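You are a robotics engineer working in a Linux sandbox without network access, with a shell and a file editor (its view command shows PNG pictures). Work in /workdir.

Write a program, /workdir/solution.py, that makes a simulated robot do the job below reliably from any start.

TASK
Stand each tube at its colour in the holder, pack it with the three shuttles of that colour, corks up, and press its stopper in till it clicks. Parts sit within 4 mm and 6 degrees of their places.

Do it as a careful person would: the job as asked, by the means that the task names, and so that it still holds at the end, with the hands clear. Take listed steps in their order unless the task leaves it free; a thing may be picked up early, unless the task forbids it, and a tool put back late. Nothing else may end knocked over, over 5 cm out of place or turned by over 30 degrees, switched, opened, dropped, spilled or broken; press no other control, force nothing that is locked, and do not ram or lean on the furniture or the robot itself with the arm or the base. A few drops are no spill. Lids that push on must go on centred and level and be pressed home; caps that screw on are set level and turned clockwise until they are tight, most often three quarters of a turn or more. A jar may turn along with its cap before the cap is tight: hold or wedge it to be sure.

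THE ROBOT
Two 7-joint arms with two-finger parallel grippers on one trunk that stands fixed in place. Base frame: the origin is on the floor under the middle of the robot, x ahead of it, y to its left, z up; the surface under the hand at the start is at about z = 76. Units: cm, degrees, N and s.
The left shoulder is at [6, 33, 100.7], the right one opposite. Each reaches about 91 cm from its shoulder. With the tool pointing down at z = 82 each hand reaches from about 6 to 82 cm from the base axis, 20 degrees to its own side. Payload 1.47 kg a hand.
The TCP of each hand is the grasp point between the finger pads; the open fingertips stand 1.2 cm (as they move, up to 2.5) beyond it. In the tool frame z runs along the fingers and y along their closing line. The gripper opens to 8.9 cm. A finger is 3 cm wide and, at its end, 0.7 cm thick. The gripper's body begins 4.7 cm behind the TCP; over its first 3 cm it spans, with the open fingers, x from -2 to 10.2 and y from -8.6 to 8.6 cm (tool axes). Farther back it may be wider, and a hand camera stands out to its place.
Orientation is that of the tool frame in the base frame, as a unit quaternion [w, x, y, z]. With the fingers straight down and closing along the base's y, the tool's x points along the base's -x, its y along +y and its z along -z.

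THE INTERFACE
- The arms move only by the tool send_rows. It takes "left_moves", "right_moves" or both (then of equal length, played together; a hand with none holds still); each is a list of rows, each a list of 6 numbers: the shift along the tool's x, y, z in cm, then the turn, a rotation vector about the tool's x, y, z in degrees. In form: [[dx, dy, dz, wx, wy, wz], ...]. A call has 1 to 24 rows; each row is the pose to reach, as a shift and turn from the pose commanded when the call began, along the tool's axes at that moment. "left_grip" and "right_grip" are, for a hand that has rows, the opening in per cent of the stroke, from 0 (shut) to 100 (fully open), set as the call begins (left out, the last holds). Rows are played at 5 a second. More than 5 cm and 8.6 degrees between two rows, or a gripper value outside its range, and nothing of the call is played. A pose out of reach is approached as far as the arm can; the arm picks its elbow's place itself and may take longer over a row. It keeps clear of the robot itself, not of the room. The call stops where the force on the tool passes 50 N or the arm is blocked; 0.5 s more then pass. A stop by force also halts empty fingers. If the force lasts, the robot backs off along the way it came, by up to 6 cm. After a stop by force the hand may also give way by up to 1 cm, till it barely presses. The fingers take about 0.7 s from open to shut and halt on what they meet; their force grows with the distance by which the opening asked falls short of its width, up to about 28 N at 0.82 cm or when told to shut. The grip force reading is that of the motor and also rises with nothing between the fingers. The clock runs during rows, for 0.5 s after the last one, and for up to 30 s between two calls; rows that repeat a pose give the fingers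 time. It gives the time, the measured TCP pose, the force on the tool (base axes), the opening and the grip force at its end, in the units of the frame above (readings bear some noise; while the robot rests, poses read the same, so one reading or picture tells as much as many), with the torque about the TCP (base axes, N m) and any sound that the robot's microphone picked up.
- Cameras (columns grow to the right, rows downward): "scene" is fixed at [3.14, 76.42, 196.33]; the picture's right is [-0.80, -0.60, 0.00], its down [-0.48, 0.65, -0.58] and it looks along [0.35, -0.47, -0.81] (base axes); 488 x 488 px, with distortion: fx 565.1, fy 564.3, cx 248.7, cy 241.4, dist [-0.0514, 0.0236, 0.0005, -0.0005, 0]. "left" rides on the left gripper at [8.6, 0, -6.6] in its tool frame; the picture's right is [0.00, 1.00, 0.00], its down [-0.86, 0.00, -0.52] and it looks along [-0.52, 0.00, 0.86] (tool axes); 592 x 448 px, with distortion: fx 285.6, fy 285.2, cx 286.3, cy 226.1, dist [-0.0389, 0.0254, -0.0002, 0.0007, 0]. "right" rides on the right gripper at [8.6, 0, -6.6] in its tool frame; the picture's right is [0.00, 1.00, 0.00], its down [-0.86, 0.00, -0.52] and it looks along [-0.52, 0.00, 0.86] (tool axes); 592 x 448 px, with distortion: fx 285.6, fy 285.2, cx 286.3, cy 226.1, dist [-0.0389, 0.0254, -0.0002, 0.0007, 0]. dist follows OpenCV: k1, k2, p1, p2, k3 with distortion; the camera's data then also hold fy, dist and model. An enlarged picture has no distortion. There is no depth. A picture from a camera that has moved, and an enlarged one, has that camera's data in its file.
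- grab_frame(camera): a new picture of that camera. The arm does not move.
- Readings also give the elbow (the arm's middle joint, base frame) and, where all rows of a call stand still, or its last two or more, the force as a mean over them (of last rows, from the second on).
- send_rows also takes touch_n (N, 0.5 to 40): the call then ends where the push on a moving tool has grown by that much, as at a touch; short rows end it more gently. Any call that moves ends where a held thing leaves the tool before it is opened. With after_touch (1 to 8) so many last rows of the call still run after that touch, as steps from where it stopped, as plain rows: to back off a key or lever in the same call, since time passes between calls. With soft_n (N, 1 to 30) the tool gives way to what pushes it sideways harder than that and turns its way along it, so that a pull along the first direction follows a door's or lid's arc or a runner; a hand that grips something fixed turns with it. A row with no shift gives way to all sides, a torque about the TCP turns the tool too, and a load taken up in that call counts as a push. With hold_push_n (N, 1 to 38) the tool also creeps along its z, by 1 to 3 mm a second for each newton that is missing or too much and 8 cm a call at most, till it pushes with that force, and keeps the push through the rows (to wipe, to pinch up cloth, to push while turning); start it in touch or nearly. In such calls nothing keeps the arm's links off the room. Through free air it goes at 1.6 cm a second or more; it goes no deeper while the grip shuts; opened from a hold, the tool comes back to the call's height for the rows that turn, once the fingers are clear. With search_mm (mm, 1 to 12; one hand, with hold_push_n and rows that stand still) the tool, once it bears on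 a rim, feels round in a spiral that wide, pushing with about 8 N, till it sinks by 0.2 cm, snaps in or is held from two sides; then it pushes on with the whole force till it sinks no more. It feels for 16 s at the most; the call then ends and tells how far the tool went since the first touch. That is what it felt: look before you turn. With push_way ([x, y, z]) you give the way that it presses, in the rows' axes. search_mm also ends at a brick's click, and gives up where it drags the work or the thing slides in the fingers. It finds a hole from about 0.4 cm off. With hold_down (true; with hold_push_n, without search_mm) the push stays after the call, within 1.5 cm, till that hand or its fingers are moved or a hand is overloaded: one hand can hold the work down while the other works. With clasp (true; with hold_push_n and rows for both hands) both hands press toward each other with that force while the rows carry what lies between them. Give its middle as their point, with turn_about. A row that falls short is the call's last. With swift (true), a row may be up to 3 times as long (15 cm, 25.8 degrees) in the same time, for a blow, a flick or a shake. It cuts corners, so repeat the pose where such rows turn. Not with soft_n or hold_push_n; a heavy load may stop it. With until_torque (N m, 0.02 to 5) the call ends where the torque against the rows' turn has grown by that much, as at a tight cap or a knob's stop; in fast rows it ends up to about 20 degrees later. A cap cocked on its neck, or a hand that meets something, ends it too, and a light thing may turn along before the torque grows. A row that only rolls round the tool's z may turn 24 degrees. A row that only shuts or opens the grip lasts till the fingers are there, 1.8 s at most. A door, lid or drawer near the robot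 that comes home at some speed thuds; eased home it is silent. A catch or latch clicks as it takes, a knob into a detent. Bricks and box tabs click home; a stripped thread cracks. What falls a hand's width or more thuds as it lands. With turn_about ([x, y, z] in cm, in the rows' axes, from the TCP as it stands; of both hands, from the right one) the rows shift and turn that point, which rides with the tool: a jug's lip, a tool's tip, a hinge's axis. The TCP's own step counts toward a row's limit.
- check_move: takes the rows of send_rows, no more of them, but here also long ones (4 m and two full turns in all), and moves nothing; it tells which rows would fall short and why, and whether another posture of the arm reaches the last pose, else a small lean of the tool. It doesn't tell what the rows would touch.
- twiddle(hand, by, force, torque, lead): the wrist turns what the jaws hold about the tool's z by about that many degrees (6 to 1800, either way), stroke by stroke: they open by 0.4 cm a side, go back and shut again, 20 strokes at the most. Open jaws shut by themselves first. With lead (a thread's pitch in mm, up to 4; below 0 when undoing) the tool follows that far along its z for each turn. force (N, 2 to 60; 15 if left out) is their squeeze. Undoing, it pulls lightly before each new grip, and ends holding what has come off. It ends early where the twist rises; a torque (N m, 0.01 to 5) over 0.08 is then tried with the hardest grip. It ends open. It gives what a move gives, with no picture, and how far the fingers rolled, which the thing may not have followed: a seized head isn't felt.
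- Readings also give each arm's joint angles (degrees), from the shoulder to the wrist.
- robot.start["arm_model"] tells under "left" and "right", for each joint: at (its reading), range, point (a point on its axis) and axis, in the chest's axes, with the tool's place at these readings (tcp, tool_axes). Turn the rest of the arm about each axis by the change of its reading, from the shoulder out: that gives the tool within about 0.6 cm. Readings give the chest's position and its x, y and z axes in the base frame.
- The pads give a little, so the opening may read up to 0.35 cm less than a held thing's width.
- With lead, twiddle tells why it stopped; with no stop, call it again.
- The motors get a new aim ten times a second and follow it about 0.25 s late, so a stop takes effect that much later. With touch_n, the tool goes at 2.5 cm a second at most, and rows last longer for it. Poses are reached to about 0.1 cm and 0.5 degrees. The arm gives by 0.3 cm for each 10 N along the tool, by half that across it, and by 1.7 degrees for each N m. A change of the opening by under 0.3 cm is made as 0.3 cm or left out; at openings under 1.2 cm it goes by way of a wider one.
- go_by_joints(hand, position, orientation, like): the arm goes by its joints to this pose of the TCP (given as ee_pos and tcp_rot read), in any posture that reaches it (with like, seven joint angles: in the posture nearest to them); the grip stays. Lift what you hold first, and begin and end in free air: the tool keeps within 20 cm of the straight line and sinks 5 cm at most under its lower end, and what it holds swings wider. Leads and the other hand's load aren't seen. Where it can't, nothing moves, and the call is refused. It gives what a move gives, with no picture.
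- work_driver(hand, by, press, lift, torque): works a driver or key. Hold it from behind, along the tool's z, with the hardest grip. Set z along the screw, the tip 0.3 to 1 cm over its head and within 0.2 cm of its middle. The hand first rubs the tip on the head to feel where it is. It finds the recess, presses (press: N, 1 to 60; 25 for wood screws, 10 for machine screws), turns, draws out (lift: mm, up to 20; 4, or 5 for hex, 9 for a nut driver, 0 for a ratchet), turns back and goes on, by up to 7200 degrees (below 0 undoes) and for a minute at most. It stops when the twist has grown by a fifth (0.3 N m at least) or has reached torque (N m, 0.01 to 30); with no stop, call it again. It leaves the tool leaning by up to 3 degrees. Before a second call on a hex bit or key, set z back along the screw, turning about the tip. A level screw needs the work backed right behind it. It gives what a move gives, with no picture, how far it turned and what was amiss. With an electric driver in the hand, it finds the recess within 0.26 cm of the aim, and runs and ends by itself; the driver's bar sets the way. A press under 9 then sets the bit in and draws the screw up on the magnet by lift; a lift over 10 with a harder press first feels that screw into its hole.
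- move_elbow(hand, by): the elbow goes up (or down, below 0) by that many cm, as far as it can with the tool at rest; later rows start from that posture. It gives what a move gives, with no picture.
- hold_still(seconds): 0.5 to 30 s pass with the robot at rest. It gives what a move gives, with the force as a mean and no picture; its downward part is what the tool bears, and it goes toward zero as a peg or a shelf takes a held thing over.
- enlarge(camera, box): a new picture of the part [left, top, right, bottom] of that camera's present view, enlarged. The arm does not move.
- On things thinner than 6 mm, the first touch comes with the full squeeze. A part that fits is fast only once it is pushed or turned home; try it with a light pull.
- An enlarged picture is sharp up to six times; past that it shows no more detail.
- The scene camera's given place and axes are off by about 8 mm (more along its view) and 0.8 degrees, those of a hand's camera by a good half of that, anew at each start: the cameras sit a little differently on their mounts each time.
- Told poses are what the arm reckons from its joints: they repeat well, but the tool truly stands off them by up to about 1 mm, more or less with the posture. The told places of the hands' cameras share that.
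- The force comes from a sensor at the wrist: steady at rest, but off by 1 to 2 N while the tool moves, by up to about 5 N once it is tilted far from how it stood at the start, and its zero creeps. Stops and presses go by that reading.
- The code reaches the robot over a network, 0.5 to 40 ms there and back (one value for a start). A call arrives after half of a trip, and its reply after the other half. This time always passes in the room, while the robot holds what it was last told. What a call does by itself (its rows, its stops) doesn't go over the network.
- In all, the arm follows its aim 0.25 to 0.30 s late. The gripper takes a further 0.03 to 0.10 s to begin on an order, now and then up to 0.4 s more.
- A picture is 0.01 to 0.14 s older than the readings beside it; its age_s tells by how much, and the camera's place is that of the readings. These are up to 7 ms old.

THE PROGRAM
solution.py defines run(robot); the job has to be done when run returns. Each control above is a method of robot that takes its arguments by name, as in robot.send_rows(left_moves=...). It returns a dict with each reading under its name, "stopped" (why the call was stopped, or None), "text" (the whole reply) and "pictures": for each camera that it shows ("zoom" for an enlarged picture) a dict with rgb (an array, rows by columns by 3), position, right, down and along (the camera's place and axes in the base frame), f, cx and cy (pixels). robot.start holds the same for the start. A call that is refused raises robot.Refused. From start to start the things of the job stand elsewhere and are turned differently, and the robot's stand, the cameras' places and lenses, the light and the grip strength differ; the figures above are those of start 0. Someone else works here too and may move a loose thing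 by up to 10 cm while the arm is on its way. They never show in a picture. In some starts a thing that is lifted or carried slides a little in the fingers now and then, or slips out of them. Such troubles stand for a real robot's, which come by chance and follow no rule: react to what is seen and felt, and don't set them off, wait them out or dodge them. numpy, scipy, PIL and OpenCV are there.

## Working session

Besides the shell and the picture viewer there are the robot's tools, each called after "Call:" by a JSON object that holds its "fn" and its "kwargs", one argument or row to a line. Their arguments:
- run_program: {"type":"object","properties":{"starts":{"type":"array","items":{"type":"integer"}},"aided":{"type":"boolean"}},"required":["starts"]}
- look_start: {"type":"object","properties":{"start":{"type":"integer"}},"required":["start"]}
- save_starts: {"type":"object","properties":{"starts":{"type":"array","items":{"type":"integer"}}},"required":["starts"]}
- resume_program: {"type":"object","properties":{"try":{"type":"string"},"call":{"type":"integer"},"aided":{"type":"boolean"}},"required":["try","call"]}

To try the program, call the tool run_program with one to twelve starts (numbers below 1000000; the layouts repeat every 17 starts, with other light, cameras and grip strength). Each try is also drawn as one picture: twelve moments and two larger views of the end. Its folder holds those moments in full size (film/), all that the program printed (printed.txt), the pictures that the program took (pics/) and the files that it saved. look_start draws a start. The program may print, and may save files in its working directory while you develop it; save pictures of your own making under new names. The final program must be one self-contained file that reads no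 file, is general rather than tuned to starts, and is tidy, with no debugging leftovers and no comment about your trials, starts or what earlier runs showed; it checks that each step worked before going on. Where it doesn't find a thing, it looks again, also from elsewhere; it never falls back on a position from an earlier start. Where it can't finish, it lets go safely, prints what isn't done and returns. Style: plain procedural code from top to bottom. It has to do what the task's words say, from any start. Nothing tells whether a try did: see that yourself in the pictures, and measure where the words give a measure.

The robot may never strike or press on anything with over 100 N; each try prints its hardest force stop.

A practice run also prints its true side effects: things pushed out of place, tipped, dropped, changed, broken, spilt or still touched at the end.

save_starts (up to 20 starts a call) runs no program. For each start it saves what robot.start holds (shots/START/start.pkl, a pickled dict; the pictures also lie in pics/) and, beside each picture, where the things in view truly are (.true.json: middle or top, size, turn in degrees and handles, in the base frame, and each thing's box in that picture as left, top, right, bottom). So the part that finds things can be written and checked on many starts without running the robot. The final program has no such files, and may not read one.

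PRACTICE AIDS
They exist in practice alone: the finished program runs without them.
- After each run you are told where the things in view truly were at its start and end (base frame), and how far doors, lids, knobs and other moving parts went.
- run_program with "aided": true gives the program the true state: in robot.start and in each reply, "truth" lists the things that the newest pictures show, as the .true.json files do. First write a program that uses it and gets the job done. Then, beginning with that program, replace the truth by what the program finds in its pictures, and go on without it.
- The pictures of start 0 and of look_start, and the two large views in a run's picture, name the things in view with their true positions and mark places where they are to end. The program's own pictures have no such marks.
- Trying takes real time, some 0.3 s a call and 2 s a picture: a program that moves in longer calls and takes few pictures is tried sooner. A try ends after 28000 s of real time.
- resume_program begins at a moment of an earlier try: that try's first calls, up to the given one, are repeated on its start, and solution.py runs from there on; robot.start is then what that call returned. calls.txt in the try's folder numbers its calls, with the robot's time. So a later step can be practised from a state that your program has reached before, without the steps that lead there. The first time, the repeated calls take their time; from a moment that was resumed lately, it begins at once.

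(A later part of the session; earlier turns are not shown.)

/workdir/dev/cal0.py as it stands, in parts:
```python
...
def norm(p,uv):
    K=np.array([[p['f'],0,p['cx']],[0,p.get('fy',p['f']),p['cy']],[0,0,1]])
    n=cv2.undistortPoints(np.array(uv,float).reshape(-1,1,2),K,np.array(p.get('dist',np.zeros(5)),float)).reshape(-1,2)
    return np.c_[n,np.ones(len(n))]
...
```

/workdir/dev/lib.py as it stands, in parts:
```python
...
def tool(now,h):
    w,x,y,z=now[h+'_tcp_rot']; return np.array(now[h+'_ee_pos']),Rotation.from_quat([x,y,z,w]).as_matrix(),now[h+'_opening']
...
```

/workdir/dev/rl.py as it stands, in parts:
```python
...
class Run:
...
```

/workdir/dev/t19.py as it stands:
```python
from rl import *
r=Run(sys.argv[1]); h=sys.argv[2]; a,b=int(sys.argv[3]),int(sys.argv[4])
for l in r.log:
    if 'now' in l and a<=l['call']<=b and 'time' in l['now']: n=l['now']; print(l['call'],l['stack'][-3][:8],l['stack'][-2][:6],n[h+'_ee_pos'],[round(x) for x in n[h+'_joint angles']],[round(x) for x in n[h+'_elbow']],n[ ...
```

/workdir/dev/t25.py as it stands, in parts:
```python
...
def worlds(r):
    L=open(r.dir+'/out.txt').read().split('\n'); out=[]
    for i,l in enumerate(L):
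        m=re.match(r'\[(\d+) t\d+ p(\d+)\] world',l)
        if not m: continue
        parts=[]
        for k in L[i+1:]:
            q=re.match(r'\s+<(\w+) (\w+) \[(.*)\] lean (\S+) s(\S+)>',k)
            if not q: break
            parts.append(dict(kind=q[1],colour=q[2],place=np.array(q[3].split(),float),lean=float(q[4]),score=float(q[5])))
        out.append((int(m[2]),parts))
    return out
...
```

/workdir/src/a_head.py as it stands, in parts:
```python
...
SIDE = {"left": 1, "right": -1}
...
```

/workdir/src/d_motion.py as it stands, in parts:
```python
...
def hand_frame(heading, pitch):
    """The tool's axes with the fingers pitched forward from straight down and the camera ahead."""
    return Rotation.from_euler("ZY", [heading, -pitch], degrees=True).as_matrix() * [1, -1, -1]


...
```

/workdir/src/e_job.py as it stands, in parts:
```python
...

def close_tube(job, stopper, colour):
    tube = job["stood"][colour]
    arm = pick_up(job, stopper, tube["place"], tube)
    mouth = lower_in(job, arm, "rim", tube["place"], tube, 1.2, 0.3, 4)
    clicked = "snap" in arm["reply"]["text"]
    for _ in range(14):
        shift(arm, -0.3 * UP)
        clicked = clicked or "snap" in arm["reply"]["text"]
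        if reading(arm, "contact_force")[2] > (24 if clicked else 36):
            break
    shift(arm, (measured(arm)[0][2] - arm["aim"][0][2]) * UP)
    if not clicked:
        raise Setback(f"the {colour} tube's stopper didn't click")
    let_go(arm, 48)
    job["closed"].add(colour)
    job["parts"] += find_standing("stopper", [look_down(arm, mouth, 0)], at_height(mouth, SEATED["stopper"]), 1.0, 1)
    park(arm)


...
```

Call:
{"fn": "run_program", "kwargs": {
  "starts": [119,120,121,122,123,124,125,126,127,128,129,130],
  "aided": true
}}

```text
start 119: the program ran to its end; ended at 1393 s after 945 calls; force stops 0; side effects: tubes red cap is still touched; picture: runs/015_start119/film.png
truly, at the start (base frame, cm): tube holder middle [54.4, 13.9, 77.8], turned 166.0 degrees; short green tube middle [58.8, 31.8, 84.4], turned -88.0 degrees; green-band shuttle middle [51.8, -11.7, 81.1], turned 86.0 degrees; green-band shuttle middle [58.6, -27.8, 81.1], turned 86.0 degrees; green-band shuttle middle [66.9, -20.5, 81.1], turned 86.0 degrees; short blue tube middle [58.1, 54.5, 84.4], turned 178.0 degrees; blue-band shuttle middle [51.3, -19.5, 81.1], turned 86.0 degrees; blue-band shuttle middle [59.6, -12.2, 81.1], turned 86.0 degrees; blue-band shuttle middle [66.6, -30.1, 81.1], turned 99.0 degrees; short red tube middle [58.5, 41.3, 84.4], turned -88.0 degrees; red-band shuttle middle [46.0, -30.1, 80.8], turned 112.0 degrees; red-band shuttle middle [59.1, -20.0, 81.1], turned 86.0 degrees; red-band shuttle middle [67.4, -12.7, 81.1], turned 86.0 degrees; white tube stopper middle [46.1, 55.5, 77.9], turned 176.0 degrees; white tube stopper middle [49.8, 41.0, 78.0], turned 92.0 degrees; white tube stopper middle [47.0, 28.3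, 78.0], turned -107.0 degrees
truly, at the end (base frame, cm): tube holder middle [54.4, 13.9, 77.8], turned 166.0 degrees; short green tube middle [58.8, 31.8, 84.4], turned -88.0 degrees; green-band shuttle middle [51.8, -11.7, 81.1], turned 86.0 degrees; green-band shuttle middle [58.6, -27.8, 81.1], turned 86.0 degrees; green-band shuttle middle [66.9, -20.5, 81.1], turned 86.0 degrees; short blue tube middle [54.4, 13.9, 84.8], turned 133.0 degrees; blue-band shuttle middle [54.4, 13.9, 81.9], turned 143.0 degrees; blue-band shuttle middle [54.3, 13.8, 84.4], turned 133.0 degrees; blue-band shuttle middle [54.4, 13.9, 86.9], turned 163.0 degrees; short red tube middle [45.3, 16.1, 84.8], turned -145.0 degrees; red-band shuttle middle [45.4, 16.1, 86.9], turned 154.0 degrees; white tube stopper middle [39.3, 35.0, 77.2], turned 121.0 degrees; white tube stopper middle [41.5, 40.6, 77.8], turned 45.0 degrees; white tube stopper middle [50.5, 18.5, 94.9], turned 162.0 degrees; tube board middle [54.2, 41.2, 76.4], turned -88.0 degrees; shuttle tube leaflet middle [84.3, -1.8, 89.3], turned -94.0 degrees
not done: the red tube stands in the holder, holds 3 of 3 shuttles and isn't closed
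not done: the green tube isn't in the holder, holds 0 of 3 shuttles and isn't closed
not done: the blue tube stands in the holder, holds 3 of 3 shuttles and isn't closed
["the tube isn't where it was", "the tube isn't where it was", "the tube isn't where it was", 'the arm fell short of its aim', "the shuttle isn't where it was", "the shuttle isn't where it was"]

start 120: the program ran to its end; ended at 891 s after 633 calls; force stops 0; side effects: tubes green broken; picture: runs/015_start120/film.png
truly, at the start (base frame, cm): tube holder middle [59.1, 1.7, 77.8], turned 168.0 degrees; short green tube middle [63.8, 28.4, 84.4], turned -88.0 degrees; green-band shuttle middle [55.2, -14.3, 81.1], turned 6.0 degrees; green-band shuttle middle [64.6, -32.4, 81.1], turned 93.0 degrees; green-band shuttle middle [72.0, -24.2, 81.1], turned 93.0 degrees; short blue tube middle [63.1, 47.4, 84.4], turned -88.0 degrees; blue-band shuttle middle [56.5, -28.2, 81.1], turned 4.0 degrees; blue-band shuttle middle [63.6, -13.2, 81.1], turned 3.0 degrees; blue-band shuttle middle [73.3, -37.6, 80.9], turned 63.0 degrees; short red tube middle [63.5, 37.9, 84.4], turned -88.0 degrees; red-band shuttle middle [53.1, -36.5, 80.8], turned 88.0 degrees; red-band shuttle middle [64.2, -24.7, 81.1], turned 93.0 degrees; red-band shuttle middle [74.4, -13.5, 80.9], turned 100.0 degrees; white tube stopper middle [50.8, 50.7, 78.0], turned -162.0 degrees; white tube stopper middle [54.8, 37.5, 78.0], turned 92.0 degrees; white tube stopper middle [53.7, 25.4, 78.0], turned -57.0 degrees
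truly, at the end (base frame, cm): tube holder middle [59.1, 1.7, 77.8], turned 168.0 degrees; short green tube middle [31.7, 48.0, 79.1], turned -112.0 degrees; green-band shuttle middle [55.2, -14.3, 81.1], turned 6.0 degrees; green-band shuttle middle [64.6, -32.4, 81.1], turned 93.0 degrees; green-band shuttle middle [72.0, -24.2, 81.1], turned 93.0 degrees; short blue tube middle [59.1, 1.6, 84.8], turned -132.0 degrees; blue-band shuttle middle [59.2, 1.6, 81.9], turned 45.0 degrees; blue-band shuttle middle [59.1, 1.6, 84.4], turned -16.0 degrees; blue-band shuttle middle [59.1, 1.6, 86.9], turned 109.0 degrees; short red tube middle [49.8, 3.5, 84.8], turned -162.0 degrees; red-band shuttle middle [49.9, 3.5, 82.0], turned 120.0 degrees; red-band shuttle middle [49.9, 3.4, 84.5], turned 121.0 degrees; red-band shuttle middle [49.9, 3.4, 87.0], turned 143.0 degrees; white tube stopper middle [41.8, 39.7, 77.2], turned 76.0 degrees; white tube stopper middle [54.8, 37.5, 78.0], turned 92.0 degrees; white tube stopper middle [45.4, 32.1, 77.2], turned -9.0 degrees
not done: the red tube stands in the holder, holds 3 of 3 shuttles and isn't closed
not done: the green tube isn't in the holder, holds 0 of 3 shuttles and isn't closed
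not done: the blue tube stands in the holder, holds 3 of 3 shuttles and isn't closed
['the arm fell short of its aim', 'the arm fell short of its aim', 'the arm fell short of its aim', 'the arm fell short of its aim', "the fingers didn't close on the stopper", 'the arm fell short of its aim']

start 121: the program ran to its end; ended at 1209 s after 831 calls; force stops 0; side effects: tubes red cap is still touched; picture: runs/015_start121/film.png
truly, at the start (base frame, cm): tube holder middle [65.9, -0.8, 77.8], turned 85.0 degrees; short green tube middle [68.1, 22.1, 84.4], turned -91.0 degrees; green-band shuttle middle [60.2, -21.7, 81.1], turned 90.0 degrees; green-band shuttle middle [68.0, -37.3, 81.1], turned 90.0 degrees; green-band shuttle middle [75.8, -29.5, 81.1], turned 90.0 degrees; short blue tube middle [68.3, 41.1, 84.4], turned -91.0 degrees; blue-band shuttle middle [60.2, -29.5, 81.1], turned 90.0 degrees; blue-band shuttle middle [68.0, -21.7, 81.1], turned 90.0 degrees; blue-band shuttle middle [79.8, -39.5, 80.9], turned -157.0 degrees; short red tube middle [68.2, 31.6, 84.4], turned -91.0 degrees; red-band shuttle middle [60.2, -37.3, 81.1], turned 90.0 degrees; red-band shuttle middle [68.0, -29.5, 81.1], turned 90.0 degrees; red-band shuttle middle [75.8, -21.7, 81.1], turned 90.0 degrees; white tube stopper middle [58.6, 45.9, 77.9], turned -17.0 degrees; white tube stopper middle [59.5, 31.7, 78.0], turned 89.0 degrees; white tube stopper middle [55.6, 20.6, 78.0], turned -64.0 degrees
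truly, at the end (base frame, cm): tube holder middle [65.9, -0.8, 77.8], turned 85.0 degrees; short green tube middle [65.2, -10.2, 84.8], turned -141.0 degrees; green-band shuttle middle [65.3, -10.1, 86.9], turned 107.0 degrees; short blue tube middle [65.9, -0.7, 84.8], turned -153.0 degrees; blue-band shuttle middle [65.9, -0.7, 84.4], turned 80.0 degrees; blue-band shuttle middle [65.9, -0.7, 86.9], turned -101.0 degrees; short red tube middle [66.7, 8.7, 84.8], turned -146.0 degrees; red-band shuttle middle [66.7, 8.6, 84.5], turned 133.0 degrees; red-band shuttle middle [66.7, 8.7, 87.0], turned 130.0 degrees; white tube stopper middle [33.2, 24.6, 77.2], turned -12.0 degrees; white tube stopper middle [59.5, 31.7, 78.0], turned 89.0 degrees; white tube stopper middle [54.4, 8.7, 95.2], turned 151.0 degrees; tube board middle [63.9, 31.7, 76.4], turned -91.0 degrees; shuttle tube leaflet middle [92.5, -4.9, 89.3], turned -94.0 degrees; shuttle board middle [68.0, -29.5, 76.4], turned -90.0 degrees
not done: the red tube stands in the holder, holds 3 of 3 shuttles and isn't closed
not done: the green tube stands in the holder, holds 3 of 3 shuttles and isn't closed
not done: the blue tube stands in the holder, holds 3 of 3 shuttles and isn't closed
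['the arm fell short of its aim', 'the arm fell short of its aim', 'the arm fell short of its aim', 'the arm fell short of its aim', 'the arm fell short of its aim', 'the arm fell short of its aim']

start 122: the program ran to its end; ended at 1007 s after 719 calls; force stops 0; side effects: tubes green cap is still touched; picture: runs/015_start122/film.png
truly, at the start (base frame, cm): tube holder middle [65.2, 3.8, 77.8], turned 175.0 degrees; short green tube middle [69.2, 21.3, 84.4], turned -90.0 degrees; green-band shuttle middle [60.1, -23.3, 81.1], turned 92.0 degrees; green-band shuttle middle [68.5, -38.5, 81.1], turned 92.0 degrees; green-band shuttle middle [76.0, -30.5, 81.1], turned 92.0 degrees; short blue tube middle [69.0, 40.3, 84.4], turned -90.0 degrees; blue-band shuttle middle [60.4, -31.0, 81.1], turned 92.0 degrees; blue-band shuttle middle [67.9, -23.0, 81.1], turned 92.0 degrees; blue-band shuttle middle [76.3, -38.3, 81.1], turned 92.0 degrees; short red tube middle [69.1, 30.8, 84.4], turned -90.0 degrees; red-band shuttle middle [55.6, -40.6, 80.9], turned 61.0 degrees; red-band shuttle middle [68.2, -30.8, 81.1], turned 92.0 degrees; red-band shuttle middle [75.7, -22.7, 81.1], turned 92.0 degrees; white tube stopper middle [56.0, 41.9, 78.0], turned -4.0 degrees; white tube stopper middle [60.4, 30.7, 78.0], turned 90.0 degrees; white tube stopper middle [58.8, 21.2, 78.0], turned 16.0 degrees
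truly, at the end (base frame, cm): tube holder middle [65.2, 3.8, 77.8], turned 175.0 degrees; short green tube middle [74.7, 2.9, 84.8], turned -114.0 degrees; green-band shuttle middle [74.6, 2.9, 86.9], turned 137.0 degrees; short blue tube middle [65.3, 3.8, 84.8], turned -123.0 degrees; blue-band shuttle middle [65.3, 3.8, 86.9], turned 152.0 degrees; short red tube middle [55.8, 4.6, 84.8], turned -154.0 degrees; red-band shuttle middle [56.0, 4.5, 84.5], turned 146.0 degrees; red-band shuttle middle [56.0, 4.6, 87.0], turned 117.0 degrees; white tube stopper middle [45.5, 4.6, 95.3], turned -167.0 degrees; white tube stopper middle [60.4, 30.7, 78.0], turned 90.0 degrees; white tube stopper middle [44.6, 71.3, 77.2], turned -88.0 degrees; tube board middle [64.8, 30.8, 76.4], turned -90.0 degrees; shuttle board middle [68.2, -30.8, 76.4], turned -88.0 degrees
not done: the red tube stands in the holder, holds 3 of 3 shuttles and isn't closed
not done: the green tube stands in the holder, holds 3 of 3 shuttles and isn't closed
not done: the blue tube stands in the holder, holds 3 of 3 shuttles and isn't closed
['the arm fell short of its aim', 'the arm fell short of its aim', 'the arm fell short of its aim', 'the arm fell short of its aim', 'the arm fell short of its aim', 'the arm fell short of its aim']

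start 123: the program ran to its end; ended at 848 s after 631 calls; force stops 0; side effects: none; picture: runs/015_start123/film.png
truly, at the start (base frame, cm): tube holder middle [52.8, 1.3, 77.8], turned 163.0 degrees; short green tube middle [59.7, 21.1, 84.4], turned -87.0 degrees; green-band shuttle middle [46.1, -20.0, 80.9], turned 131.0 degrees; green-band shuttle middle [58.9, -37.2, 81.1], turned 88.0 degrees; green-band shuttle middle [66.9, -29.6, 81.1], turned 88.0 degrees; short blue tube middle [58.7, 40.1, 84.4], turned -87.0 degrees; blue-band shuttle middle [50.6, -32.8, 81.1], turned 5.0 degrees; blue-band shuttle middle [59.4, -21.6, 81.1], turned 88.0 degrees; blue-band shuttle middle [66.7, -37.4, 81.1], turned 88.0 degrees; short red tube middle [59.2, 30.6, 84.4], turned -87.0 degrees; red-band shuttle middle [49.0, -41.6, 80.9], turned -14.0 degrees; red-band shuttle middle [59.1, -29.4, 81.1], turned 88.0 degrees; red-band shuttle middle [68.5, -21.8, 81.1], turned 175.0 degrees; white tube stopper middle [45.7, 41.2, 78.0], turned -83.0 degrees; white tube stopper middle [50.5, 30.1, 78.0], turned 93.0 degrees; white tube stopper middle [48.0, 18.5, 78.0], turned 37.0 degrees
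truly, at the end (base frame, cm): tube holder middle [52.8, 1.3, 77.8], turned 163.0 degrees; short green tube middle [62.0, -1.5, 84.8], turned -107.0 degrees; green-band shuttle middle [62.0, -1.5, 86.9], turned 131.0 degrees; short blue tube middle [52.9, 1.2, 84.8], turned -129.0 degrees; blue-band shuttle middle [52.9, 1.2, 84.4], turned 71.0 degrees; blue-band shuttle middle [52.9, 1.3, 86.9], turned 163.0 degrees; short red tube middle [43.8, 4.0, 84.8], turned -158.0 degrees; red-band shuttle middle [43.9, 4.0, 84.4], turned 154.0 degrees; red-band shuttle middle [43.9, 4.0, 86.9], turned -150.0 degrees; white tube stopper middle [48.4, 47.5, 77.2], turned -129.0 degrees; white tube stopper middle [50.6, 30.1, 78.0], turned 93.0 degrees; white tube stopper middle [41.6, 40.1, 77.2], turned 66.0 degrees; tube board middle [54.9, 30.4, 76.4], turned -87.0 degrees; shuttle board middle [59.1, -29.4, 76.4], turned -92.0 degrees
not done: the red tube stands in the holder, holds 3 of 3 shuttles and isn't closed
not done: the green tube stands in the holder, holds 3 of 3 shuttles and isn't closed
not done: the blue tube stands in the holder, holds 3 of 3 shuttles and isn't closed
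['the arm fell short of its aim', 'the arm fell short of its aim', 'the arm fell short of its aim', 'the arm fell short of its aim', 'the arm fell short of its aim', 'no hand can take the stopper to its plac']

start 124: the program ran to its end; ended at 943 s after 704 calls; force stops 0; side effects: tubes green cap is still touched; picture: runs/015_start124/film.png
truly, at the start (base frame, cm): tube holder middle [53.1, 3.0, 77.8], turned -6.0 degrees; short green tube middle [57.6, 21.5, 84.4], turned -7.0 degrees; green-band shuttle middle [50.6, -20.6, 81.1], turned 88.0 degrees; green-band shuttle middle [57.8, -36.4, 81.1], turned 88.0 degrees; green-band shuttle middle [65.9, -28.9, 81.1], turned 88.0 degrees; short blue tube middle [58.8, 41.0, 84.4], turned -90.0 degrees; blue-band shuttle middle [50.3, -28.4, 81.1], turned 88.0 degrees; blue-band shuttle middle [58.4, -20.8, 81.1], turned 88.0 degrees; blue-band shuttle middle [67.3, -42.1, 80.8], turned 35.0 degrees; short red tube middle [58.8, 31.5, 84.4], turned -90.0 degrees; red-band shuttle middle [49.3, -39.7, 81.1], turned 76.0 degrees; red-band shuttle middle [58.1, -28.6, 81.1], turned 88.0 degrees; red-band shuttle middle [66.2, -21.1, 81.1], turned 88.0 degrees; white tube stopper middle [49.1, 45.4, 78.0], turned 133.0 degrees; white tube stopper middle [50.1, 31.5, 78.0], turned 90.0 degrees; white tube stopper middle [47.5, 18.5, 78.0], turned 109.0 degrees
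truly, at the end (base frame, cm): tube holder middle [53.1, 3.0, 77.8], turned -6.0 degrees; short green tube middle [43.8, 4.1, 84.8], turned -32.0 degrees; green-band shuttle middle [43.8, 4.0, 84.4], turned 169.0 degrees; green-band shuttle middle [43.7, 4.0, 86.9], turned 125.0 degrees; short blue tube middle [53.2, 3.0, 84.8], turned -132.0 degrees; blue-band shuttle middle [53.1, 3.0, 84.4], turned 146.0 degrees; blue-band shuttle middle [53.2, 3.0, 86.9], turned 83.0 degrees; short red tube middle [62.6, 2.0, 84.8], turned -153.0 degrees; red-band shuttle middle [62.6, 2.1, 87.0], turned 139.0 degrees; white tube stopper middle [50.4, 2.1, 95.3], turned 42.0 degrees; white tube stopper middle [50.1, 31.5, 78.0], turned 90.0 degrees; white tube stopper middle [36.4, 44.1, 77.2], turned 116.0 degrees; tube board middle [54.5, 31.5, 76.4], turned -90.0 degrees; shuttle board middle [58.1, -28.6, 76.4], turned -92.0 degrees; shuttle tube leaflet middle [83.9, -13.7, 89.3], turned -95.0 degrees
not done: the red tube stands in the holder, holds 3 of 3 shuttles and isn't closed
not done: the green tube stands in the holder, holds 3 of 3 shuttles and isn't closed
not done: the blue tube stands in the holder, holds 3 of 3 shuttles and isn't closed
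['the arm fell short of its aim', 'the arm fell short of its aim', 'the arm fell short of its aim', 'the arm fell short of its aim', 'the arm fell short of its aim', 'the arm fell short of its aim']

start 125: the program ran to its end; ended at 987 s after 713 calls; force stops 0; side effects: none; picture: runs/015_start125/film.png
truly, at the start (base frame, cm): tube holder middle [54.9, -1.5, 77.8], turned 3.0 degrees; short green tube middle [58.8, 20.9, 84.4], turned -89.0 degrees; green-band shuttle middle [50.8, -25.1, 81.1], turned -104.0 degrees; green-band shuttle middle [60.1, -42.5, 81.1], turned 93.0 degrees; green-band shuttle middle [67.5, -34.3, 81.1], turned 93.0 degrees; short blue tube middle [58.5, 39.9, 84.4], turned -89.0 degrees; blue-band shuttle middle [51.9, -35.2, 81.1], turned 93.0 degrees; blue-band shuttle middle [59.2, -26.9, 81.1], turned 93.0 degrees; blue-band shuttle middle [67.9, -42.0, 81.1], turned 93.0 degrees; short red tube middle [58.6, 30.4, 84.4], turned -89.0 degrees; red-band shuttle middle [50.9, -43.8, 81.1], turned 152.0 degrees; red-band shuttle middle [59.7, -34.7, 81.1], turned 93.0 degrees; red-band shuttle middle [67.0, -26.5, 81.1], turned 93.0 degrees; white tube stopper middle [46.9, 40.6, 78.0], turned -90.0 degrees; white tube stopper middle [49.9, 30.3, 78.0], turned 91.0 degrees; white tube stopper middle [49.3, 17.7, 78.0], turned -180.0 degrees
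truly, at the end (base frame, cm): tube holder middle [55.0, -1.5, 77.8], turned 3.0 degrees; short green tube middle [45.6, -2.0, 84.8], turned -119.0 degrees; green-band shuttle middle [45.5, -2.1, 81.9], turned -65.0 degrees; green-band shuttle middle [45.6, -2.1, 84.4], turned 170.0 degrees; green-band shuttle middle [45.5, -2.1, 86.9], turned 135.0 degrees; short blue tube middle [55.1, -1.5, 84.8], turned -132.0 degrees; blue-band shuttle middle [55.2, -1.6, 81.9], turned 165.0 degrees; blue-band shuttle middle [55.0, -1.5, 84.4], turned 124.0 degrees; blue-band shuttle middle [55.1, -1.5, 86.9], turned 174.0 degrees; short red tube middle [64.5, -1.0, 84.8], turned -154.0 degrees; red-band shuttle middle [64.5, -1.1, 84.5], turned 147.0 degrees; red-band shuttle middle [64.5, -1.2, 87.0], turned 134.0 degrees; white tube stopper middle [56.5, 15.5, 77.8], turned 179.0 degrees; white tube stopper middle [57.5, 35.3, 78.0], turned 92.0 degrees; white tube stopper middle [41.5, 39.4, 77.2], turned 167.0 degrees; tube board middle [54.3, 30.3, 76.4], turned -89.0 degrees
not done: the red tube stands in the holder, holds 3 of 3 shuttles and isn't closed
not done: the green tube stands in the holder, holds 3 of 3 shuttles and isn't closed
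not done: the blue tube stands in the holder, holds 3 of 3 shuttles and isn't closed
['the arm fell short of its aim', 'the arm fell short of its aim', 'the arm fell short of its aim', 'stopped in row 5 (left hand): the held t', 'the arm fell short of its aim', 'the arm fell short of its aim']

start 126: the program ran to its end; ended at 848 s after 623 calls; force stops 0; side effects: tubes blue cap is still touched; picture: runs/015_start126/film.png
truly, at the start (base frame, cm): tube holder middle [57.8, -5.7, 77.8], turned -44.0 degrees; short green tube middle [63.2, 16.8, 84.4], turned -92.0 degrees; green-band shuttle middle [55.2, -26.7, 81.1], turned 90.0 degrees; green-band shuttle middle [63.0, -42.3, 81.1], turned 90.0 degrees; green-band shuttle middle [70.8, -34.5, 81.1], turned 90.0 degrees; short blue tube middle [64.0, 35.7, 84.4], turned -92.0 degrees; blue-band shuttle middle [55.2, -34.5, 81.1], turned 90.0 degrees; blue-band shuttle middle [63.0, -26.7, 81.1], turned 90.0 degrees; blue-band shuttle middle [72.7, -43.0, 81.1], turned 24.0 degrees; short red tube middle [63.6, 26.2, 84.4], turned -92.0 degrees; red-band shuttle middle [55.2, -42.3, 81.1], turned 90.0 degrees; red-band shuttle middle [63.0, -34.5, 81.1], turned 90.0 degrees; red-band shuttle middle [74.0, -26.1, 81.1], turned -100.0 degrees; white tube stopper middle [55.3, 36.1, 78.0], turned 88.0 degrees; white tube stopper middle [51.7, 24.5, 78.0], turned -1.0 degrees; white tube stopper middle [52.1, 14.9, 78.0], turned 163.0 degrees
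truly, at the end (base frame, cm): tube holder middle [57.8, -5.7, 77.8], turned -44.0 degrees; short green tube middle [50.9, 0.7, 84.8], turned -112.0 degrees; green-band shuttle middle [51.0, 0.7, 84.4], turned 175.0 degrees; green-band shuttle middle [50.9, 0.8, 86.9], turned 144.0 degrees; short blue tube middle [57.8, -5.8, 84.8], turned -132.0 degrees; blue-band shuttle middle [57.8, -5.8, 86.9], turned 75.0 degrees; short red tube middle [64.7, -12.4, 84.8], turned 172.0 degrees; red-band shuttle middle [64.7, -12.3, 86.9], turned -85.0 degrees; white tube stopper middle [55.3, 36.1, 78.0], turned 88.0 degrees; white tube stopper middle [53.4, -12.4, 95.4], turned -152.0 degrees; white tube stopper middle [52.1, 14.9, 78.0], turned 163.0 degrees; shuttle board middle [63.0, -34.5, 76.4], turned -90.0 degrees; shuttle tube leaflet middle [89.1, -14.1, 89.3], turned -89.0 degrees; tube board middle [59.3, 26.4, 76.4], turned -92.0 degrees
not done: the red tube stands in the holder, holds 3 of 3 shuttles and isn't closed
not done: the green tube stands in the holder, holds 3 of 3 shuttles and isn't closed
not done: the blue tube stands in the holder, holds 3 of 3 shuttles and isn't closed
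['the arm fell short of its aim', 'the arm fell short of its aim', 'the arm fell short of its aim', 'the arm fell short of its aim', 'the arm fell short of its aim', 'the arm fell short of its aim']

start 127: the program ran to its end; ended at 965 s after 682 calls; force stops 0; side effects: tubes green cap is still touched; picture: runs/015_start127/film.png
truly, at the start (base frame, cm): tube holder middle [57.1, 11.3, 77.8], turned 6.0 degrees; short green tube middle [63.8, 37.0, 84.4], turned -90.0 degrees; green-band shuttle middle [55.2, -6.7, 81.1], turned 90.0 degrees; green-band shuttle middle [63.0, -22.3, 81.1], turned 90.0 degrees; green-band shuttle middle [70.8, -14.5, 81.1], turned 90.0 degrees; short blue tube middle [63.8, 56.0, 84.4], turned -90.0 degrees; blue-band shuttle middle [54.4, -17.6, 81.1], turned 7.0 degrees; blue-band shuttle middle [63.0, -6.7, 81.1], turned 90.0 degrees; blue-band shuttle middle [70.8, -22.3, 81.1], turned 90.0 degrees; short red tube middle [63.8, 46.5, 84.4], turned -90.0 degrees; red-band shuttle middle [51.6, -27.5, 80.8], turned -60.0 degrees; red-band shuttle middle [63.0, -14.5, 81.1], turned 90.0 degrees; red-band shuttle middle [72.8, -1.2, 80.8], turned -34.0 degrees; white tube stopper middle [55.1, 56.0, 78.0], turned 90.0 degrees; white tube stopper middle [55.1, 46.5, 78.0], turned 90.0 degrees; white tube stopper middle [55.1, 37.0, 78.0], turned 90.0 degrees
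truly, at the end (base frame, cm): tube holder middle [57.1, 11.3, 77.8], turned 6.0 degrees; short green tube middle [47.8, 10.2, 84.8], turned -127.0 degrees; green-band shuttle middle [47.8, 10.2, 81.9], turned 128.0 degrees; green-band shuttle middle [47.9, 10.2, 84.4], turned 152.0 degrees; green-band shuttle middle [47.8, 10.2, 87.0], turned 120.0 degrees; short blue tube middle [57.2, 11.3, 84.8], turned -135.0 degrees; blue-band shuttle middle [57.1, 11.4, 81.9], turned 61.0 degrees; blue-band shuttle middle [57.2, 11.2, 84.4], turned 93.0 degrees; blue-band shuttle middle [48.9, -3.7, 78.3], turned 13.0 degrees; short red tube middle [66.6, 12.3, 84.8], turned -144.0 degrees; red-band shuttle middle [66.5, 12.3, 87.0], turned -24.0 degrees; white tube stopper middle [54.6, 12.3, 95.3], turned -29.0 degrees; white tube stopper middle [30.0, 38.8, 77.2], turned 124.0 degrees; white tube stopper middle [55.1, 37.0, 78.0], turned 90.0 degrees; shuttle board middle [63.0, -14.5, 76.4], turned -90.0 degrees; shuttle tube leaflet middle [88.9, 6.7, 89.3], turned -89.0 degrees
not done: the red tube stands in the holder, holds 3 of 3 shuttles and isn't closed
not done: the green tube stands in the holder, holds 3 of 3 shuttles and isn't closed
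not done: the blue tube stands in the holder, holds 2 of 3 shuttles and isn't closed
['stopped in row 4 (right hand): the held ', 'the arm fell short of its aim', 'the arm fell short of its aim', 'the arm fell short of its aim', 'the arm fell short of its aim', "the fingers didn't close on the stopper"]

start 128: the program ran to its end; ended at 1058 s after 762 calls; force stops 0; side effects: tubes red cap is still touched; picture: runs/015_start128/film.png
truly, at the start (base frame, cm): tube holder middle [63.3, 15.2, 77.8], turned -151.0 degrees; short green tube middle [68.5, 36.6, 84.4], turned -91.0 degrees; green-band shuttle middle [60.4, -5.0, 81.1], turned 7.0 degrees; green-band shuttle middle [68.0, -22.3, 81.1], turned 90.0 degrees; green-band shuttle middle [75.8, -14.5, 81.1], turned 90.0 degrees; short blue tube middle [68.8, 55.6, 84.4], turned -91.0 degrees; blue-band shuttle middle [58.5, -15.9, 81.1], turned -32.0 degrees; blue-band shuttle middle [68.0, -6.7, 81.1], turned 90.0 degrees; blue-band shuttle middle [78.5, -26.9, 80.8], turned 100.0 degrees; short red tube middle [68.6, 46.1, 84.4], turned -91.0 degrees; red-band shuttle middle [56.5, -26.1, 80.8], turned 32.0 degrees; red-band shuttle middle [68.0, -14.5, 81.1], turned 90.0 degrees; red-band shuttle middle [79.2, -1.8, 80.8], turned 91.0 degrees; white tube stopper middle [60.1, 55.7, 78.0], turned 89.0 degrees; white tube stopper middle [59.9, 46.2, 78.0], turned 89.0 degrees; white tube stopper middle [59.8, 36.7, 78.0], turned 89.0 degrees
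truly, at the end (base frame, cm): tube holder middle [63.3, 15.2, 77.8], turned -151.0 degrees; short green tube middle [71.6, 19.7, 84.8], turned -106.0 degrees; green-band shuttle middle [71.6, 19.7, 86.9], turned 82.0 degrees; short blue tube middle [63.3, 15.1, 84.8], turned -116.0 degrees; blue-band shuttle middle [63.2, 15.1, 81.9], turned -38.0 degrees; blue-band shuttle middle [63.3, 15.0, 84.4], turned 88.0 degrees; blue-band shuttle middle [63.3, 15.1, 86.9], turned 139.0 degrees; short red tube middle [55.0, 10.5, 84.8], turned -151.0 degrees; red-band shuttle middle [55.1, 10.4, 82.0], turned 62.0 degrees; red-band shuttle middle [55.0, 10.5, 84.5], turned 80.0 degrees; red-band shuttle middle [55.0, 10.5, 87.0], turned 142.0 degrees; white tube stopper middle [60.1, 55.7, 78.0], turned 89.0 degrees; white tube stopper middle [42.0, 39.8, 77.2], turned -12.0 degrees; white tube stopper middle [50.0, 10.6, 95.3], turned 2.0 degrees; shuttle board middle [68.0, -14.5, 76.4], turned -90.0 degrees; tube board middle [64.3, 46.1, 76.4], turned -91.0 degrees
not done: the red tube stands in the holder, holds 3 of 3 shuttles and isn't closed
not done: the green tube stands in the holder, holds 2 of 3 shuttles and isn't closed
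not done: the blue tube stands in the holder, holds 3 of 3 shuttles and isn't closed
["the tube's mouth isn't clear", 'the arm fell short of its aim', 'the arm fell short of its aim', 'the arm fell short of its aim', 'the arm fell short of its aim', 'the arm fell short of its aim']

start 129: the program ran to its end; ended at 1131 s after 782 calls; force stops 0; side effects: none; picture: runs/015_start129/film.png
truly, at the start (base frame, cm): tube holder middle [65.6, 0.3, 77.8], turned -174.0 degrees; short green tube middle [68.5, 21.8, 84.4], turned -89.0 degrees; green-band shuttle middle [55.3, -18.5, 80.8], turned 76.0 degrees; green-band shuttle middle [68.0, -37.3, 81.1], turned 90.0 degrees; green-band shuttle middle [78.9, -31.8, 81.1], turned -81.0 degrees; short blue tube middle [68.1, 40.8, 84.4], turned -89.0 degrees; blue-band shuttle middle [60.2, -29.5, 81.1], turned 90.0 degrees; blue-band shuttle middle [65.6, -18.7, 81.1], turned 146.0 degrees; blue-band shuttle middle [79.4, -41.1, 80.8], turned -59.0 degrees; short red tube middle [68.3, 31.3, 84.4], turned -89.0 degrees; red-band shuttle middle [56.7, -41.0, 80.8], turned 29.0 degrees; red-band shuttle middle [68.0, -29.5, 81.1], turned 90.0 degrees; red-band shuttle middle [78.0, -21.6, 81.1], turned -177.0 degrees; white tube stopper middle [59.4, 40.6, 78.0], turned 91.0 degrees; white tube stopper middle [59.6, 31.1, 78.0], turned 91.0 degrees; white tube stopper middle [59.8, 21.6, 78.0], turned 91.0 degrees
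truly, at the end (base frame, cm): tube holder middle [65.6, 0.3, 77.8], turned -174.0 degrees; short green tube middle [75.2, 1.1, 84.8], turned -127.0 degrees; green-band shuttle middle [75.3, 1.1, 86.9], turned -18.0 degrees; short blue tube middle [65.7, 0.2, 84.8], turned -130.0 degrees; blue-band shuttle middle [65.7, 0.3, 84.4], turned 129.0 degrees; blue-band shuttle middle [65.7, 0.1, 86.9], turned -4.0 degrees; short red tube middle [56.3, -0.8, 84.8], turned -158.0 degrees; red-band shuttle middle [56.2, -0.7, 81.9], turned 48.0 degrees; red-band shuttle middle [56.3, -0.7, 84.4], turned 132.0 degrees; red-band shuttle middle [56.3, -0.8, 86.9], turned -158.0 degrees; white tube stopper middle [41.6, 40.3, 77.2], turned -16.0 degrees; white tube stopper middle [44.2, 36.1, 77.2], turned 14.0 degrees; white tube stopper middle [59.8, 21.6, 78.0], turned 91.0 degrees; tube board middle [64.0, 31.2, 76.4], turned -89.0 degrees; shuttle board middle [68.0, -29.5, 76.4], turned -90.0 degrees
not done: the red tube stands in the holder, holds 3 of 3 shuttles and isn't closed
not done: the green tube stands in the holder, holds 3 of 3 shuttles and isn't closed
not done: the blue tube stands in the holder, holds 3 of 3 shuttles and isn't closed
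['stopped in row 5 (left hand): the held t', 'the arm fell short of its aim', 'the arm fell short of its aim', 'the arm fell short of its aim', 'the arm fell short of its aim', 'the arm fell short of its aim']

start 130: the program ran to its end; ended at 1011 s after 717 calls; force stops 0; side effects: none; picture: runs/015_start130/film.png
truly, at the start (base frame, cm): tube holder middle [58.5, 5.2, 77.8], turned 145.0 degrees; short green tube middle [58.9, 25.6, 84.4], turned -88.0 degrees; green-band shuttle middle [47.6, -12.6, 80.9], turned 178.0 degrees; green-band shuttle middle [58.0, -32.3, 81.1], turned 90.0 degrees; green-band shuttle middle [65.8, -24.5, 81.1], turned 90.0 degrees; short blue tube middle [59.8, 44.4, 84.4], turned 5.0 degrees; blue-band shuttle middle [50.2, -24.5, 81.1], turned 90.0 degrees; blue-band shuttle middle [58.0, -16.7, 81.1], turned 90.0 degrees; blue-band shuttle middle [65.8, -32.3, 81.1], turned 90.0 degrees; short red tube middle [58.6, 35.1, 84.4], turned -88.0 degrees; red-band shuttle middle [48.4, -33.3, 81.1], turned -44.0 degrees; red-band shuttle middle [58.0, -24.5, 81.1], turned 90.0 degrees; red-band shuttle middle [65.8, -16.7, 81.1], turned 90.0 degrees; white tube stopper middle [47.1, 45.8, 78.0], turned -135.0 degrees; white tube stopper middle [45.6, 34.7, 78.0], turned -73.0 degrees; white tube stopper middle [50.2, 25.3, 78.0], turned 92.0 degrees
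truly, at the end (base frame, cm): tube holder middle [58.5, 5.2, 77.8], turned 145.0 degrees; short green tube middle [66.4, -0.3, 84.8], turned -109.0 degrees; green-band shuttle middle [66.3, -0.3, 84.4], turned 136.0 degrees; green-band shuttle middle [66.3, -0.4, 86.9], turned 133.0 degrees; short blue tube middle [58.7, 5.2, 84.8], turned -35.0 degrees; blue-band shuttle middle [58.7, 5.1, 81.9], turned 145.0 degrees; blue-band shuttle middle [58.6, 5.1, 84.4], turned 138.0 degrees; blue-band shuttle middle [58.6, 5.1, 86.9], turned 145.0 degrees; short red tube middle [50.7, 10.6, 84.8], turned -153.0 degrees; red-band shuttle middle [50.8, 10.5, 82.0], turned 36.0 degrees; red-band shuttle middle [50.7, 10.5, 84.5], turned 148.0 degrees; red-band shuttle middle [50.7, 10.6, 87.0], turned 87.0 degrees; white tube stopper middle [39.5, 51.5, 77.2], turned 151.0 degrees; white tube stopper middle [42.1, 39.7, 77.2], turned -154.0 degrees; white tube stopper middle [50.2, 25.3, 78.0], turned 92.0 degrees; tube board middle [54.3, 35.0, 76.4], turned -88.0 degrees
not done: the red tube stands in the holder, holds 3 of 3 shuttles and isn't closed
not done: the green tube stands in the holder, holds 3 of 3 shuttles and isn't closed
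not done: the blue tube stands in the holder, holds 3 of 3 shuttles and isn't closed
['the arm fell short of its aim', 'the arm fell short of its aim', 'the arm fell short of its aim', 'the arm fell short of its aim', 'the arm fell short of its aim', 'the arm fell short of its aim']
```

```bash
cd /workdir; python3 - <<'E'
import sys; sys.path.insert(0,'dev')
from rl import *
import re,collections
for d in sorted(glob.glob('runs/015*')):
    r=Run(os.path.basename(d)); calls={l['call']:l for l in r.log if 'now' in l}; o=[]; first=None
    for l in open(d+'/out.txt'):
        m=re.match(r'\[(\d+) t\d+ p(\d+)\] SETBACK (.*)',l)
        if m:
            c=calls[int(m[1])]; st=c['stack']
            o.append(f"{m[1]}:{'/'.join(x[:5] for x in st[-5:-1])}:{re.sub('the |stopped in ','',m[3])[:18]}")
            if 'close_tube' in st: break
    print(d[-3:],*o[:7])
E
cd dev; python3 t19.py 015_start123 left 1 500 | grep close_tu | head -5 | cut -c1-170
```

```text
119 73:work/stand/pick_/look:tube isn't where i 116:work/stand/pick_/look:tube isn't where i 164:work/stand/pick_/look:tube isn't where i 258:lower/line_/shift/move:arm fell short of  383:work/pack_/pick_/look:shuttle isn't wher 500:work/pack_/pick_/look:shuttle isn't wher 551:work/pack_/pick_/look:shuttle isn't wher
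120 96:stand/lower/shift/move:arm fell short of  97:run/clear/trave/glide:arm fell short of  408:work/close/shift/move:arm fell short of 
121 98:stand/park/trave/glide:arm fell short of  295:pack_/lower/shift/move:arm fell short of  587:work/close/shift/move:arm fell short of 
122 491:work/close/shift/move:arm fell short of 
123 481:work/close/shift/move:arm fell short of 
124 473:work/close/shift/move:arm fell short of 
125 133:stand/park/trave/glide:arm fell short of  536:work/close/shift/move:arm fell short of 
126 473:work/close/shift/move:arm fell short of 
127 434:lower/line_/trave/glide:row 4 (right hand) 503:work/close/shift/move:arm fell short of 
128 424:pack_/count/look_/look:tube's mouth isn't 535:work/close/shift/move:arm fell short of 
129 119:lower/line_/trave/glide:row 5 (left hand): 537:work/close/shift/move:arm fell short of 
130 130:stand/park/trave/glide:arm fell short of  502:work/close/shift/move:arm fell short of 
```

```bash
cd /workdir/dev; python3 t19.py 015_start123 left 477 481 | cut -c1-170; echo; python3 t19.py 015_start120 left 93 99 | cut -c1-170; echo; python3 t19.py 015_start121 left 95 98 | cut -c1-170; echo;  python3 t19.py 015_start121 right 292 295 | cut -c1-170; echo; python3 t19.py 015_start119 right 255 258 | cut -c1-170;  python3 - <<'E'
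from rl import *
for n,h,c in [('015_start120','left',96),('015_start121','left',98),('015_start121','right',295),('015_start119','right',258),('015_start125','left',133),('015_start130','left',130)]:
    r=Run(n); calls={l['call']:l for l in r.log if 'now' in l}; p=c-1
    while 'time' not in calls[p]['now']: p-=1
    t,F,_=tool(calls[p]['now'],h); row=calls[c]['kw'][h+'_moves'][-1]
    print(n,calls[p]['name'],calls[c]['now'][h+'_ee_pos']-(t+F@row[:3]),'move',F@row[:3],'dt',round(calls[c]['now']['time']-calls[p]['now']['time'],1),len(calls[c]['kw'][h+'_moves']))
E
```

```text
477 shift move [43.72, 4.12, 95.78] [48, -13, -11, 142, -6, 25, 5] [6, 35, 130] 2.35 [0.0, 0.2, 0.5] stopped in row 5 (left ha
478 shift move [43.75, 4.1, 95.77] [48, -13, -11, 142, -6, 25, 5] [6, 35, 130] 2.35 [-1.0, 1.3, 5.0] 
479 shift move [43.73, 4.09, 95.76] [48, -13, -11, 142, -6, 25, 5] [6, 35, 130] 2.35 [-1.8, 1.4, 8.6] 
480 shift move [43.74, 4.04, 95.72] [48, -13, -11, 142, -6, 25, 5] [6, 35, 130] 2.35 [-2.6, 2.3, 12.9] 
481 shift move [43.81, 4.0, 95.72] [48, -13, -11, 142, -6, 24, 4] [6, 35, 130] 2.35 [-3.6, 2.6, 16.9] 

93 line_up move [68.76, -0.16, 95.23] [14, 30, 17, 92, -16, 30, 10] [24, 27, 124] 6.87 [0.6, -1.0, -0.5] 
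95 shift move [68.63, -0.47, 95.23] [14, 30, 16, 92, -16, 30, 10] [24, 27, 124] 6.87 [0.6, -0.8, -0.4] 
96 shift move [68.59, -0.45, 91.83] [15, 32, 15, 94, -17, 25, 11] [25, 27, 123] 6.87 [-0.4, -0.4, 4.1] 
97 travel glide [68.68, -0.4, 112.71] [15, 26, 19, 68, -11, 56, 6] [22, 27, 125] 6.87 [0.8, -1.1, -0.7] 
98 survey glide [56.88, 17.12, 111.63] [3, -10, 13, 112, 4, 51, -3] [6, 32, 130] 6.23 [0.5, -1.0, -0.2] 
99 survey glide [45.22, 34.51, 110.64] [-4, -34, -1, 132, 5, 60, -13] [-6, 32, 128] 6.21 [0.5, -0.5, -0.6] 

96 travel glide [58.5, -8.75, 109.82] [31, 13, 9, 94, -7, 39, 8] [16, 26, 128] 8.21 [0.7, 0.3, -0.2] 
97 travel glide [41.89, -8.91, 109.77] [38, -8, 14, 116, -15, 42, 32] [6, 31, 130] 8.21 [0.5, 0.3, -0.1] 
98 travel glide [41.83, 8.96, 109.63] [35, -30, 2, 134, -8, 49, 22] [-2, 39, 129] 8.21 [0.6, 0.5, -0.2] 

292 line_up move [65.95, 8.3, 102.8] [14, 30, 26, 82, -20, 38, 11] [24, -26, 124] 2.51 [-0.4, 0.6, 0.0] 
294 shift move [66.3, 8.34, 102.85] [15, 31, 26, 81, -20, 38, 11] [24, -26, 124] 2.51 [-0.6, 0.9, 0.1] 
295 shift move [66.29, 8.33, 95.46] [14, 34, 25, 88, -25, 29, 15] [25, -26, 122] 2.51 [-0.2, 0.5, 0.0] 

256 line_up move [44.77, 15.96, 102.8] [55, 7, -4, 112, 2, 28, -2] [11, -26, 129] 2.56 [-0.3, -0.3, -0.5] 
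258 shift move [44.82, 15.83, 102.83] [55, 7, -4, 112, 2, 28, -2] [11, -26, 129] 2.56 [-0.3, -0.4, -0.2] 
015_start120 send_rows [-0.04  0.01  0.4 ] move [ 0.    0.01 -3.8 ] dt 2.3 9
015_start121 send_rows [0.   0.09 0.01] move [-0.06 17.78 -0.15] dt 1.4 4
015_start121 send_rows [-0.02 -0.03  0.01] move [ 0.01  0.02 -7.4 ] dt 3.8 16
015_start119 send_rows [-0.03  0.01  0.03] move [ 0.08 -0.14 -0.  ] dt 1.4 2
015_start125 move_elbow [-0.01  0.02  0.03] move [-0.09 17.02 -0.13] dt 1.5 4
015_start130 move_elbow [ 0.04  0.05 -0.05] move [-0.02 16.16 -0.05] dt 1.4 4
```

```bash
cd /workdir/dev; python3 - <<'E'
from rl import *
BA=[];CB=[];CA0=[];RB=[];dt=[]
for n in ['015_start121','015_start123','015_start124']:
    r=Run(n); L=[l for l in r.log if 'now' in l and 'time' in l['now']]
    for a,b,c in zip(L,L[1:],L[2:]):
        if c['name']!='send_rows' or c['now']['stopped']: continue
        h='left' if 'left_moves' in c['kw'] else 'right'
        tb,Fb,_=tool(b['now'],h); tc,Fc,_=tool(c['now'],h); ta,Fa,_=tool(a['now'],h); row=np.array(c['kw'][h+'_moves'][-1])
        C=tc-Fb@row[:3]
        if b['name']=='move_elbow' and b['kw']['hand']==h:
            BA.append(tb-ta); CB.append(C-tb); RB.append(Rotation.from_matrix(Fb@Fa.T).as_rotvec(degrees=True)); dt.append(b['now']['time']-a['now']['time']); last=b
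        elif b['name']=='send_rows' and 'glide' in c['stack']: CA0.append(C-tb)
np.set_printoptions(precision=3)
for k,v in dict(BA=BA,CB=CB,CA0=CA0,RB=RB).items(): v=np.array(v); print(k,len(v),v.mean(0),v.std(0),abs(v).max(0))
print(np.percentile(dt,[5,50,95]))
# drift of park pose
r=Run('015_start121')
for l in r.log:
    if 'now' in l and 'park' in l['stack'] and l['call']<330:
        for h in SIDE:
            if h+'_ee_pos' in l['now'] and (h+'_moves' in l['kw'] or l['kw'].get('hand')==h) and abs(l['now'][h+'_ee_pos'][1]*SIDE[h]-40)<1:
                t,F,_=tool(l['now'],h); print(l['call'],l['name'][:6],h[0],t,Rotation.from_matrix(F@hand_frame(0,20).T).as_rotvec(degrees=True).round(1))
E
```

```text
BA 240 [0.011 0.004 0.001] [0.028 0.039 0.033] [0.15 0.12 0.12]
CB 240 [-0.008 -0.003 -0.002] [0.057 0.059 0.055] [0.177 0.204 0.15 ]
CA0 698 [-0.004 -0.001 -0.006] [0.055 0.056 0.113] [0.219 0.174 1.14 ]
RB 240 [-0.014  0.008 -0.011] [0.092 0.077 0.094] [0.335 0.273 0.491]
[0.8 0.9 1.1]
20 send_r l [ 41.94  40.04 109.95] [ 0.   0.3 -0.2]
36 send_r r [ 42.04 -40.03 109.97] [0.1 0.1 0. ]
67 send_r l [ 41.94  40.11 109.96] [-0.2 -0.1 -0. ]
68 move_e l [ 41.95  40.06 109.95] [-0.1 -0.1 -0. ]
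102 send_r l [ 41.95  39.99 110.02] [-0.  -0.1  0.1]
103 move_e l [ 41.96  39.99 110.02] [ 0.1 -0.1  0. ]
105 send_r r [ 42.01 -40.   110.  ] [ 0.1 -0.   0. ]
121 send_r l [ 42.    39.98 110.06] [-0.  -0.   0.1]
137 send_r r [ 41.97 -40.02 110.05] [0.3 0.1 0.2]
166 send_r l [ 41.77  39.94 110.07] [ 0.1 -0.1  0.2]
203 send_r r [ 41.94 -40.04 110.04] [ 0.1 -0.1  0.2]
204 move_e r [ 41.94 -40.   110.04] [ 0.1 -0.1  0.2]
235 send_r r [ 41.93 -40.04 110.03] [ 0.2 -0.   0. ]
236 move_e r [ 41.97 -40.03 110.02] [ 0.1 -0.   0.1]
270 send_r r [ 41.99 -39.97 110.02] [ 0.4 -0.   0.3]
271 move_e r [ 41.99 -39.97 110.02] [ 0.3 -0.   0.3]
297 send_r l [ 41.78  39.92 110.02] [ 0.2 -0.1  0.2]
307 send_r r [ 42.02 -40.01 109.86] [ 0.   0.2 -0.1]
308 move_e r [ 42.06 -40.   109.89] [-0.1  0.2 -0.1]
326 send_r l [ 41.74  39.88 110.  ] [ 0.1 -0.  -0.1]
```

```bash
cd /workdir/dev; python3 - <<'E'
from rl import *
np.set_printoptions(precision=3)
for hyp in ('keep','before','after'):
    res=[];rot=[]
    for n in ['015_start121','015_start123','015_start124']:
        r=Run(n); L=[l for l in r.log if 'now' in l and 'time' in l['now'] and l['call']<440]; cmd={h:tool(r.start,h)[:2] for h in SIDE}; prev=r.start
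        for l in L:
            k=l['kw']; h=k.get('hand') or ('left' if 'left_moves' in k else 'right'); t,F,_=tool(l['now'],h)
            if l['name']=='go_by_joints': cmd[h]=np.array(k['position']),Rotation.from_quat(np.roll(k['orientation'],-1)).as_matrix()
            elif l['name']=='move_elbow': cmd[h]={'keep':cmd[h],'before':tool(prev,h)[:2],'after':(t,F)}[hyp]
            elif l['now']['stopped']: cmd[h]=(t,cmd[h][1] if "row's line" in l['now']['stopped'] else F)
            else:
                row=np.array(k[h+'_moves'][-1]); cmd[h]=cmd[h][0]+cmd[h][1]@row[:3],cmd[h][1]@Rotation.from_rotvec(row[3:],degrees=True).as_matrix()
                res.append(t-cmd[h][0]); rot.append(Rotation.from_matrix(F@cmd[h][1].T).as_rotvec(degrees=True))
            prev=l['now']
    res=np.array(res); print(hyp,res.std(0),np.percentile(np.linalg.norm(res,axis=1),[50,90,99,100]),np.std(rot,0))
E
```

```text
keep [0.08  0.068 0.126] [0.113 0.255 0.62  0.721] [0.221 0.245 0.146]
before [0.06  0.063 0.076] [0.099 0.173 0.246 0.336] [0.195 0.178 0.161]
after [0.058 0.066 0.063] [0.093 0.163 0.243 0.3  ] [0.197 0.172 0.155]
```

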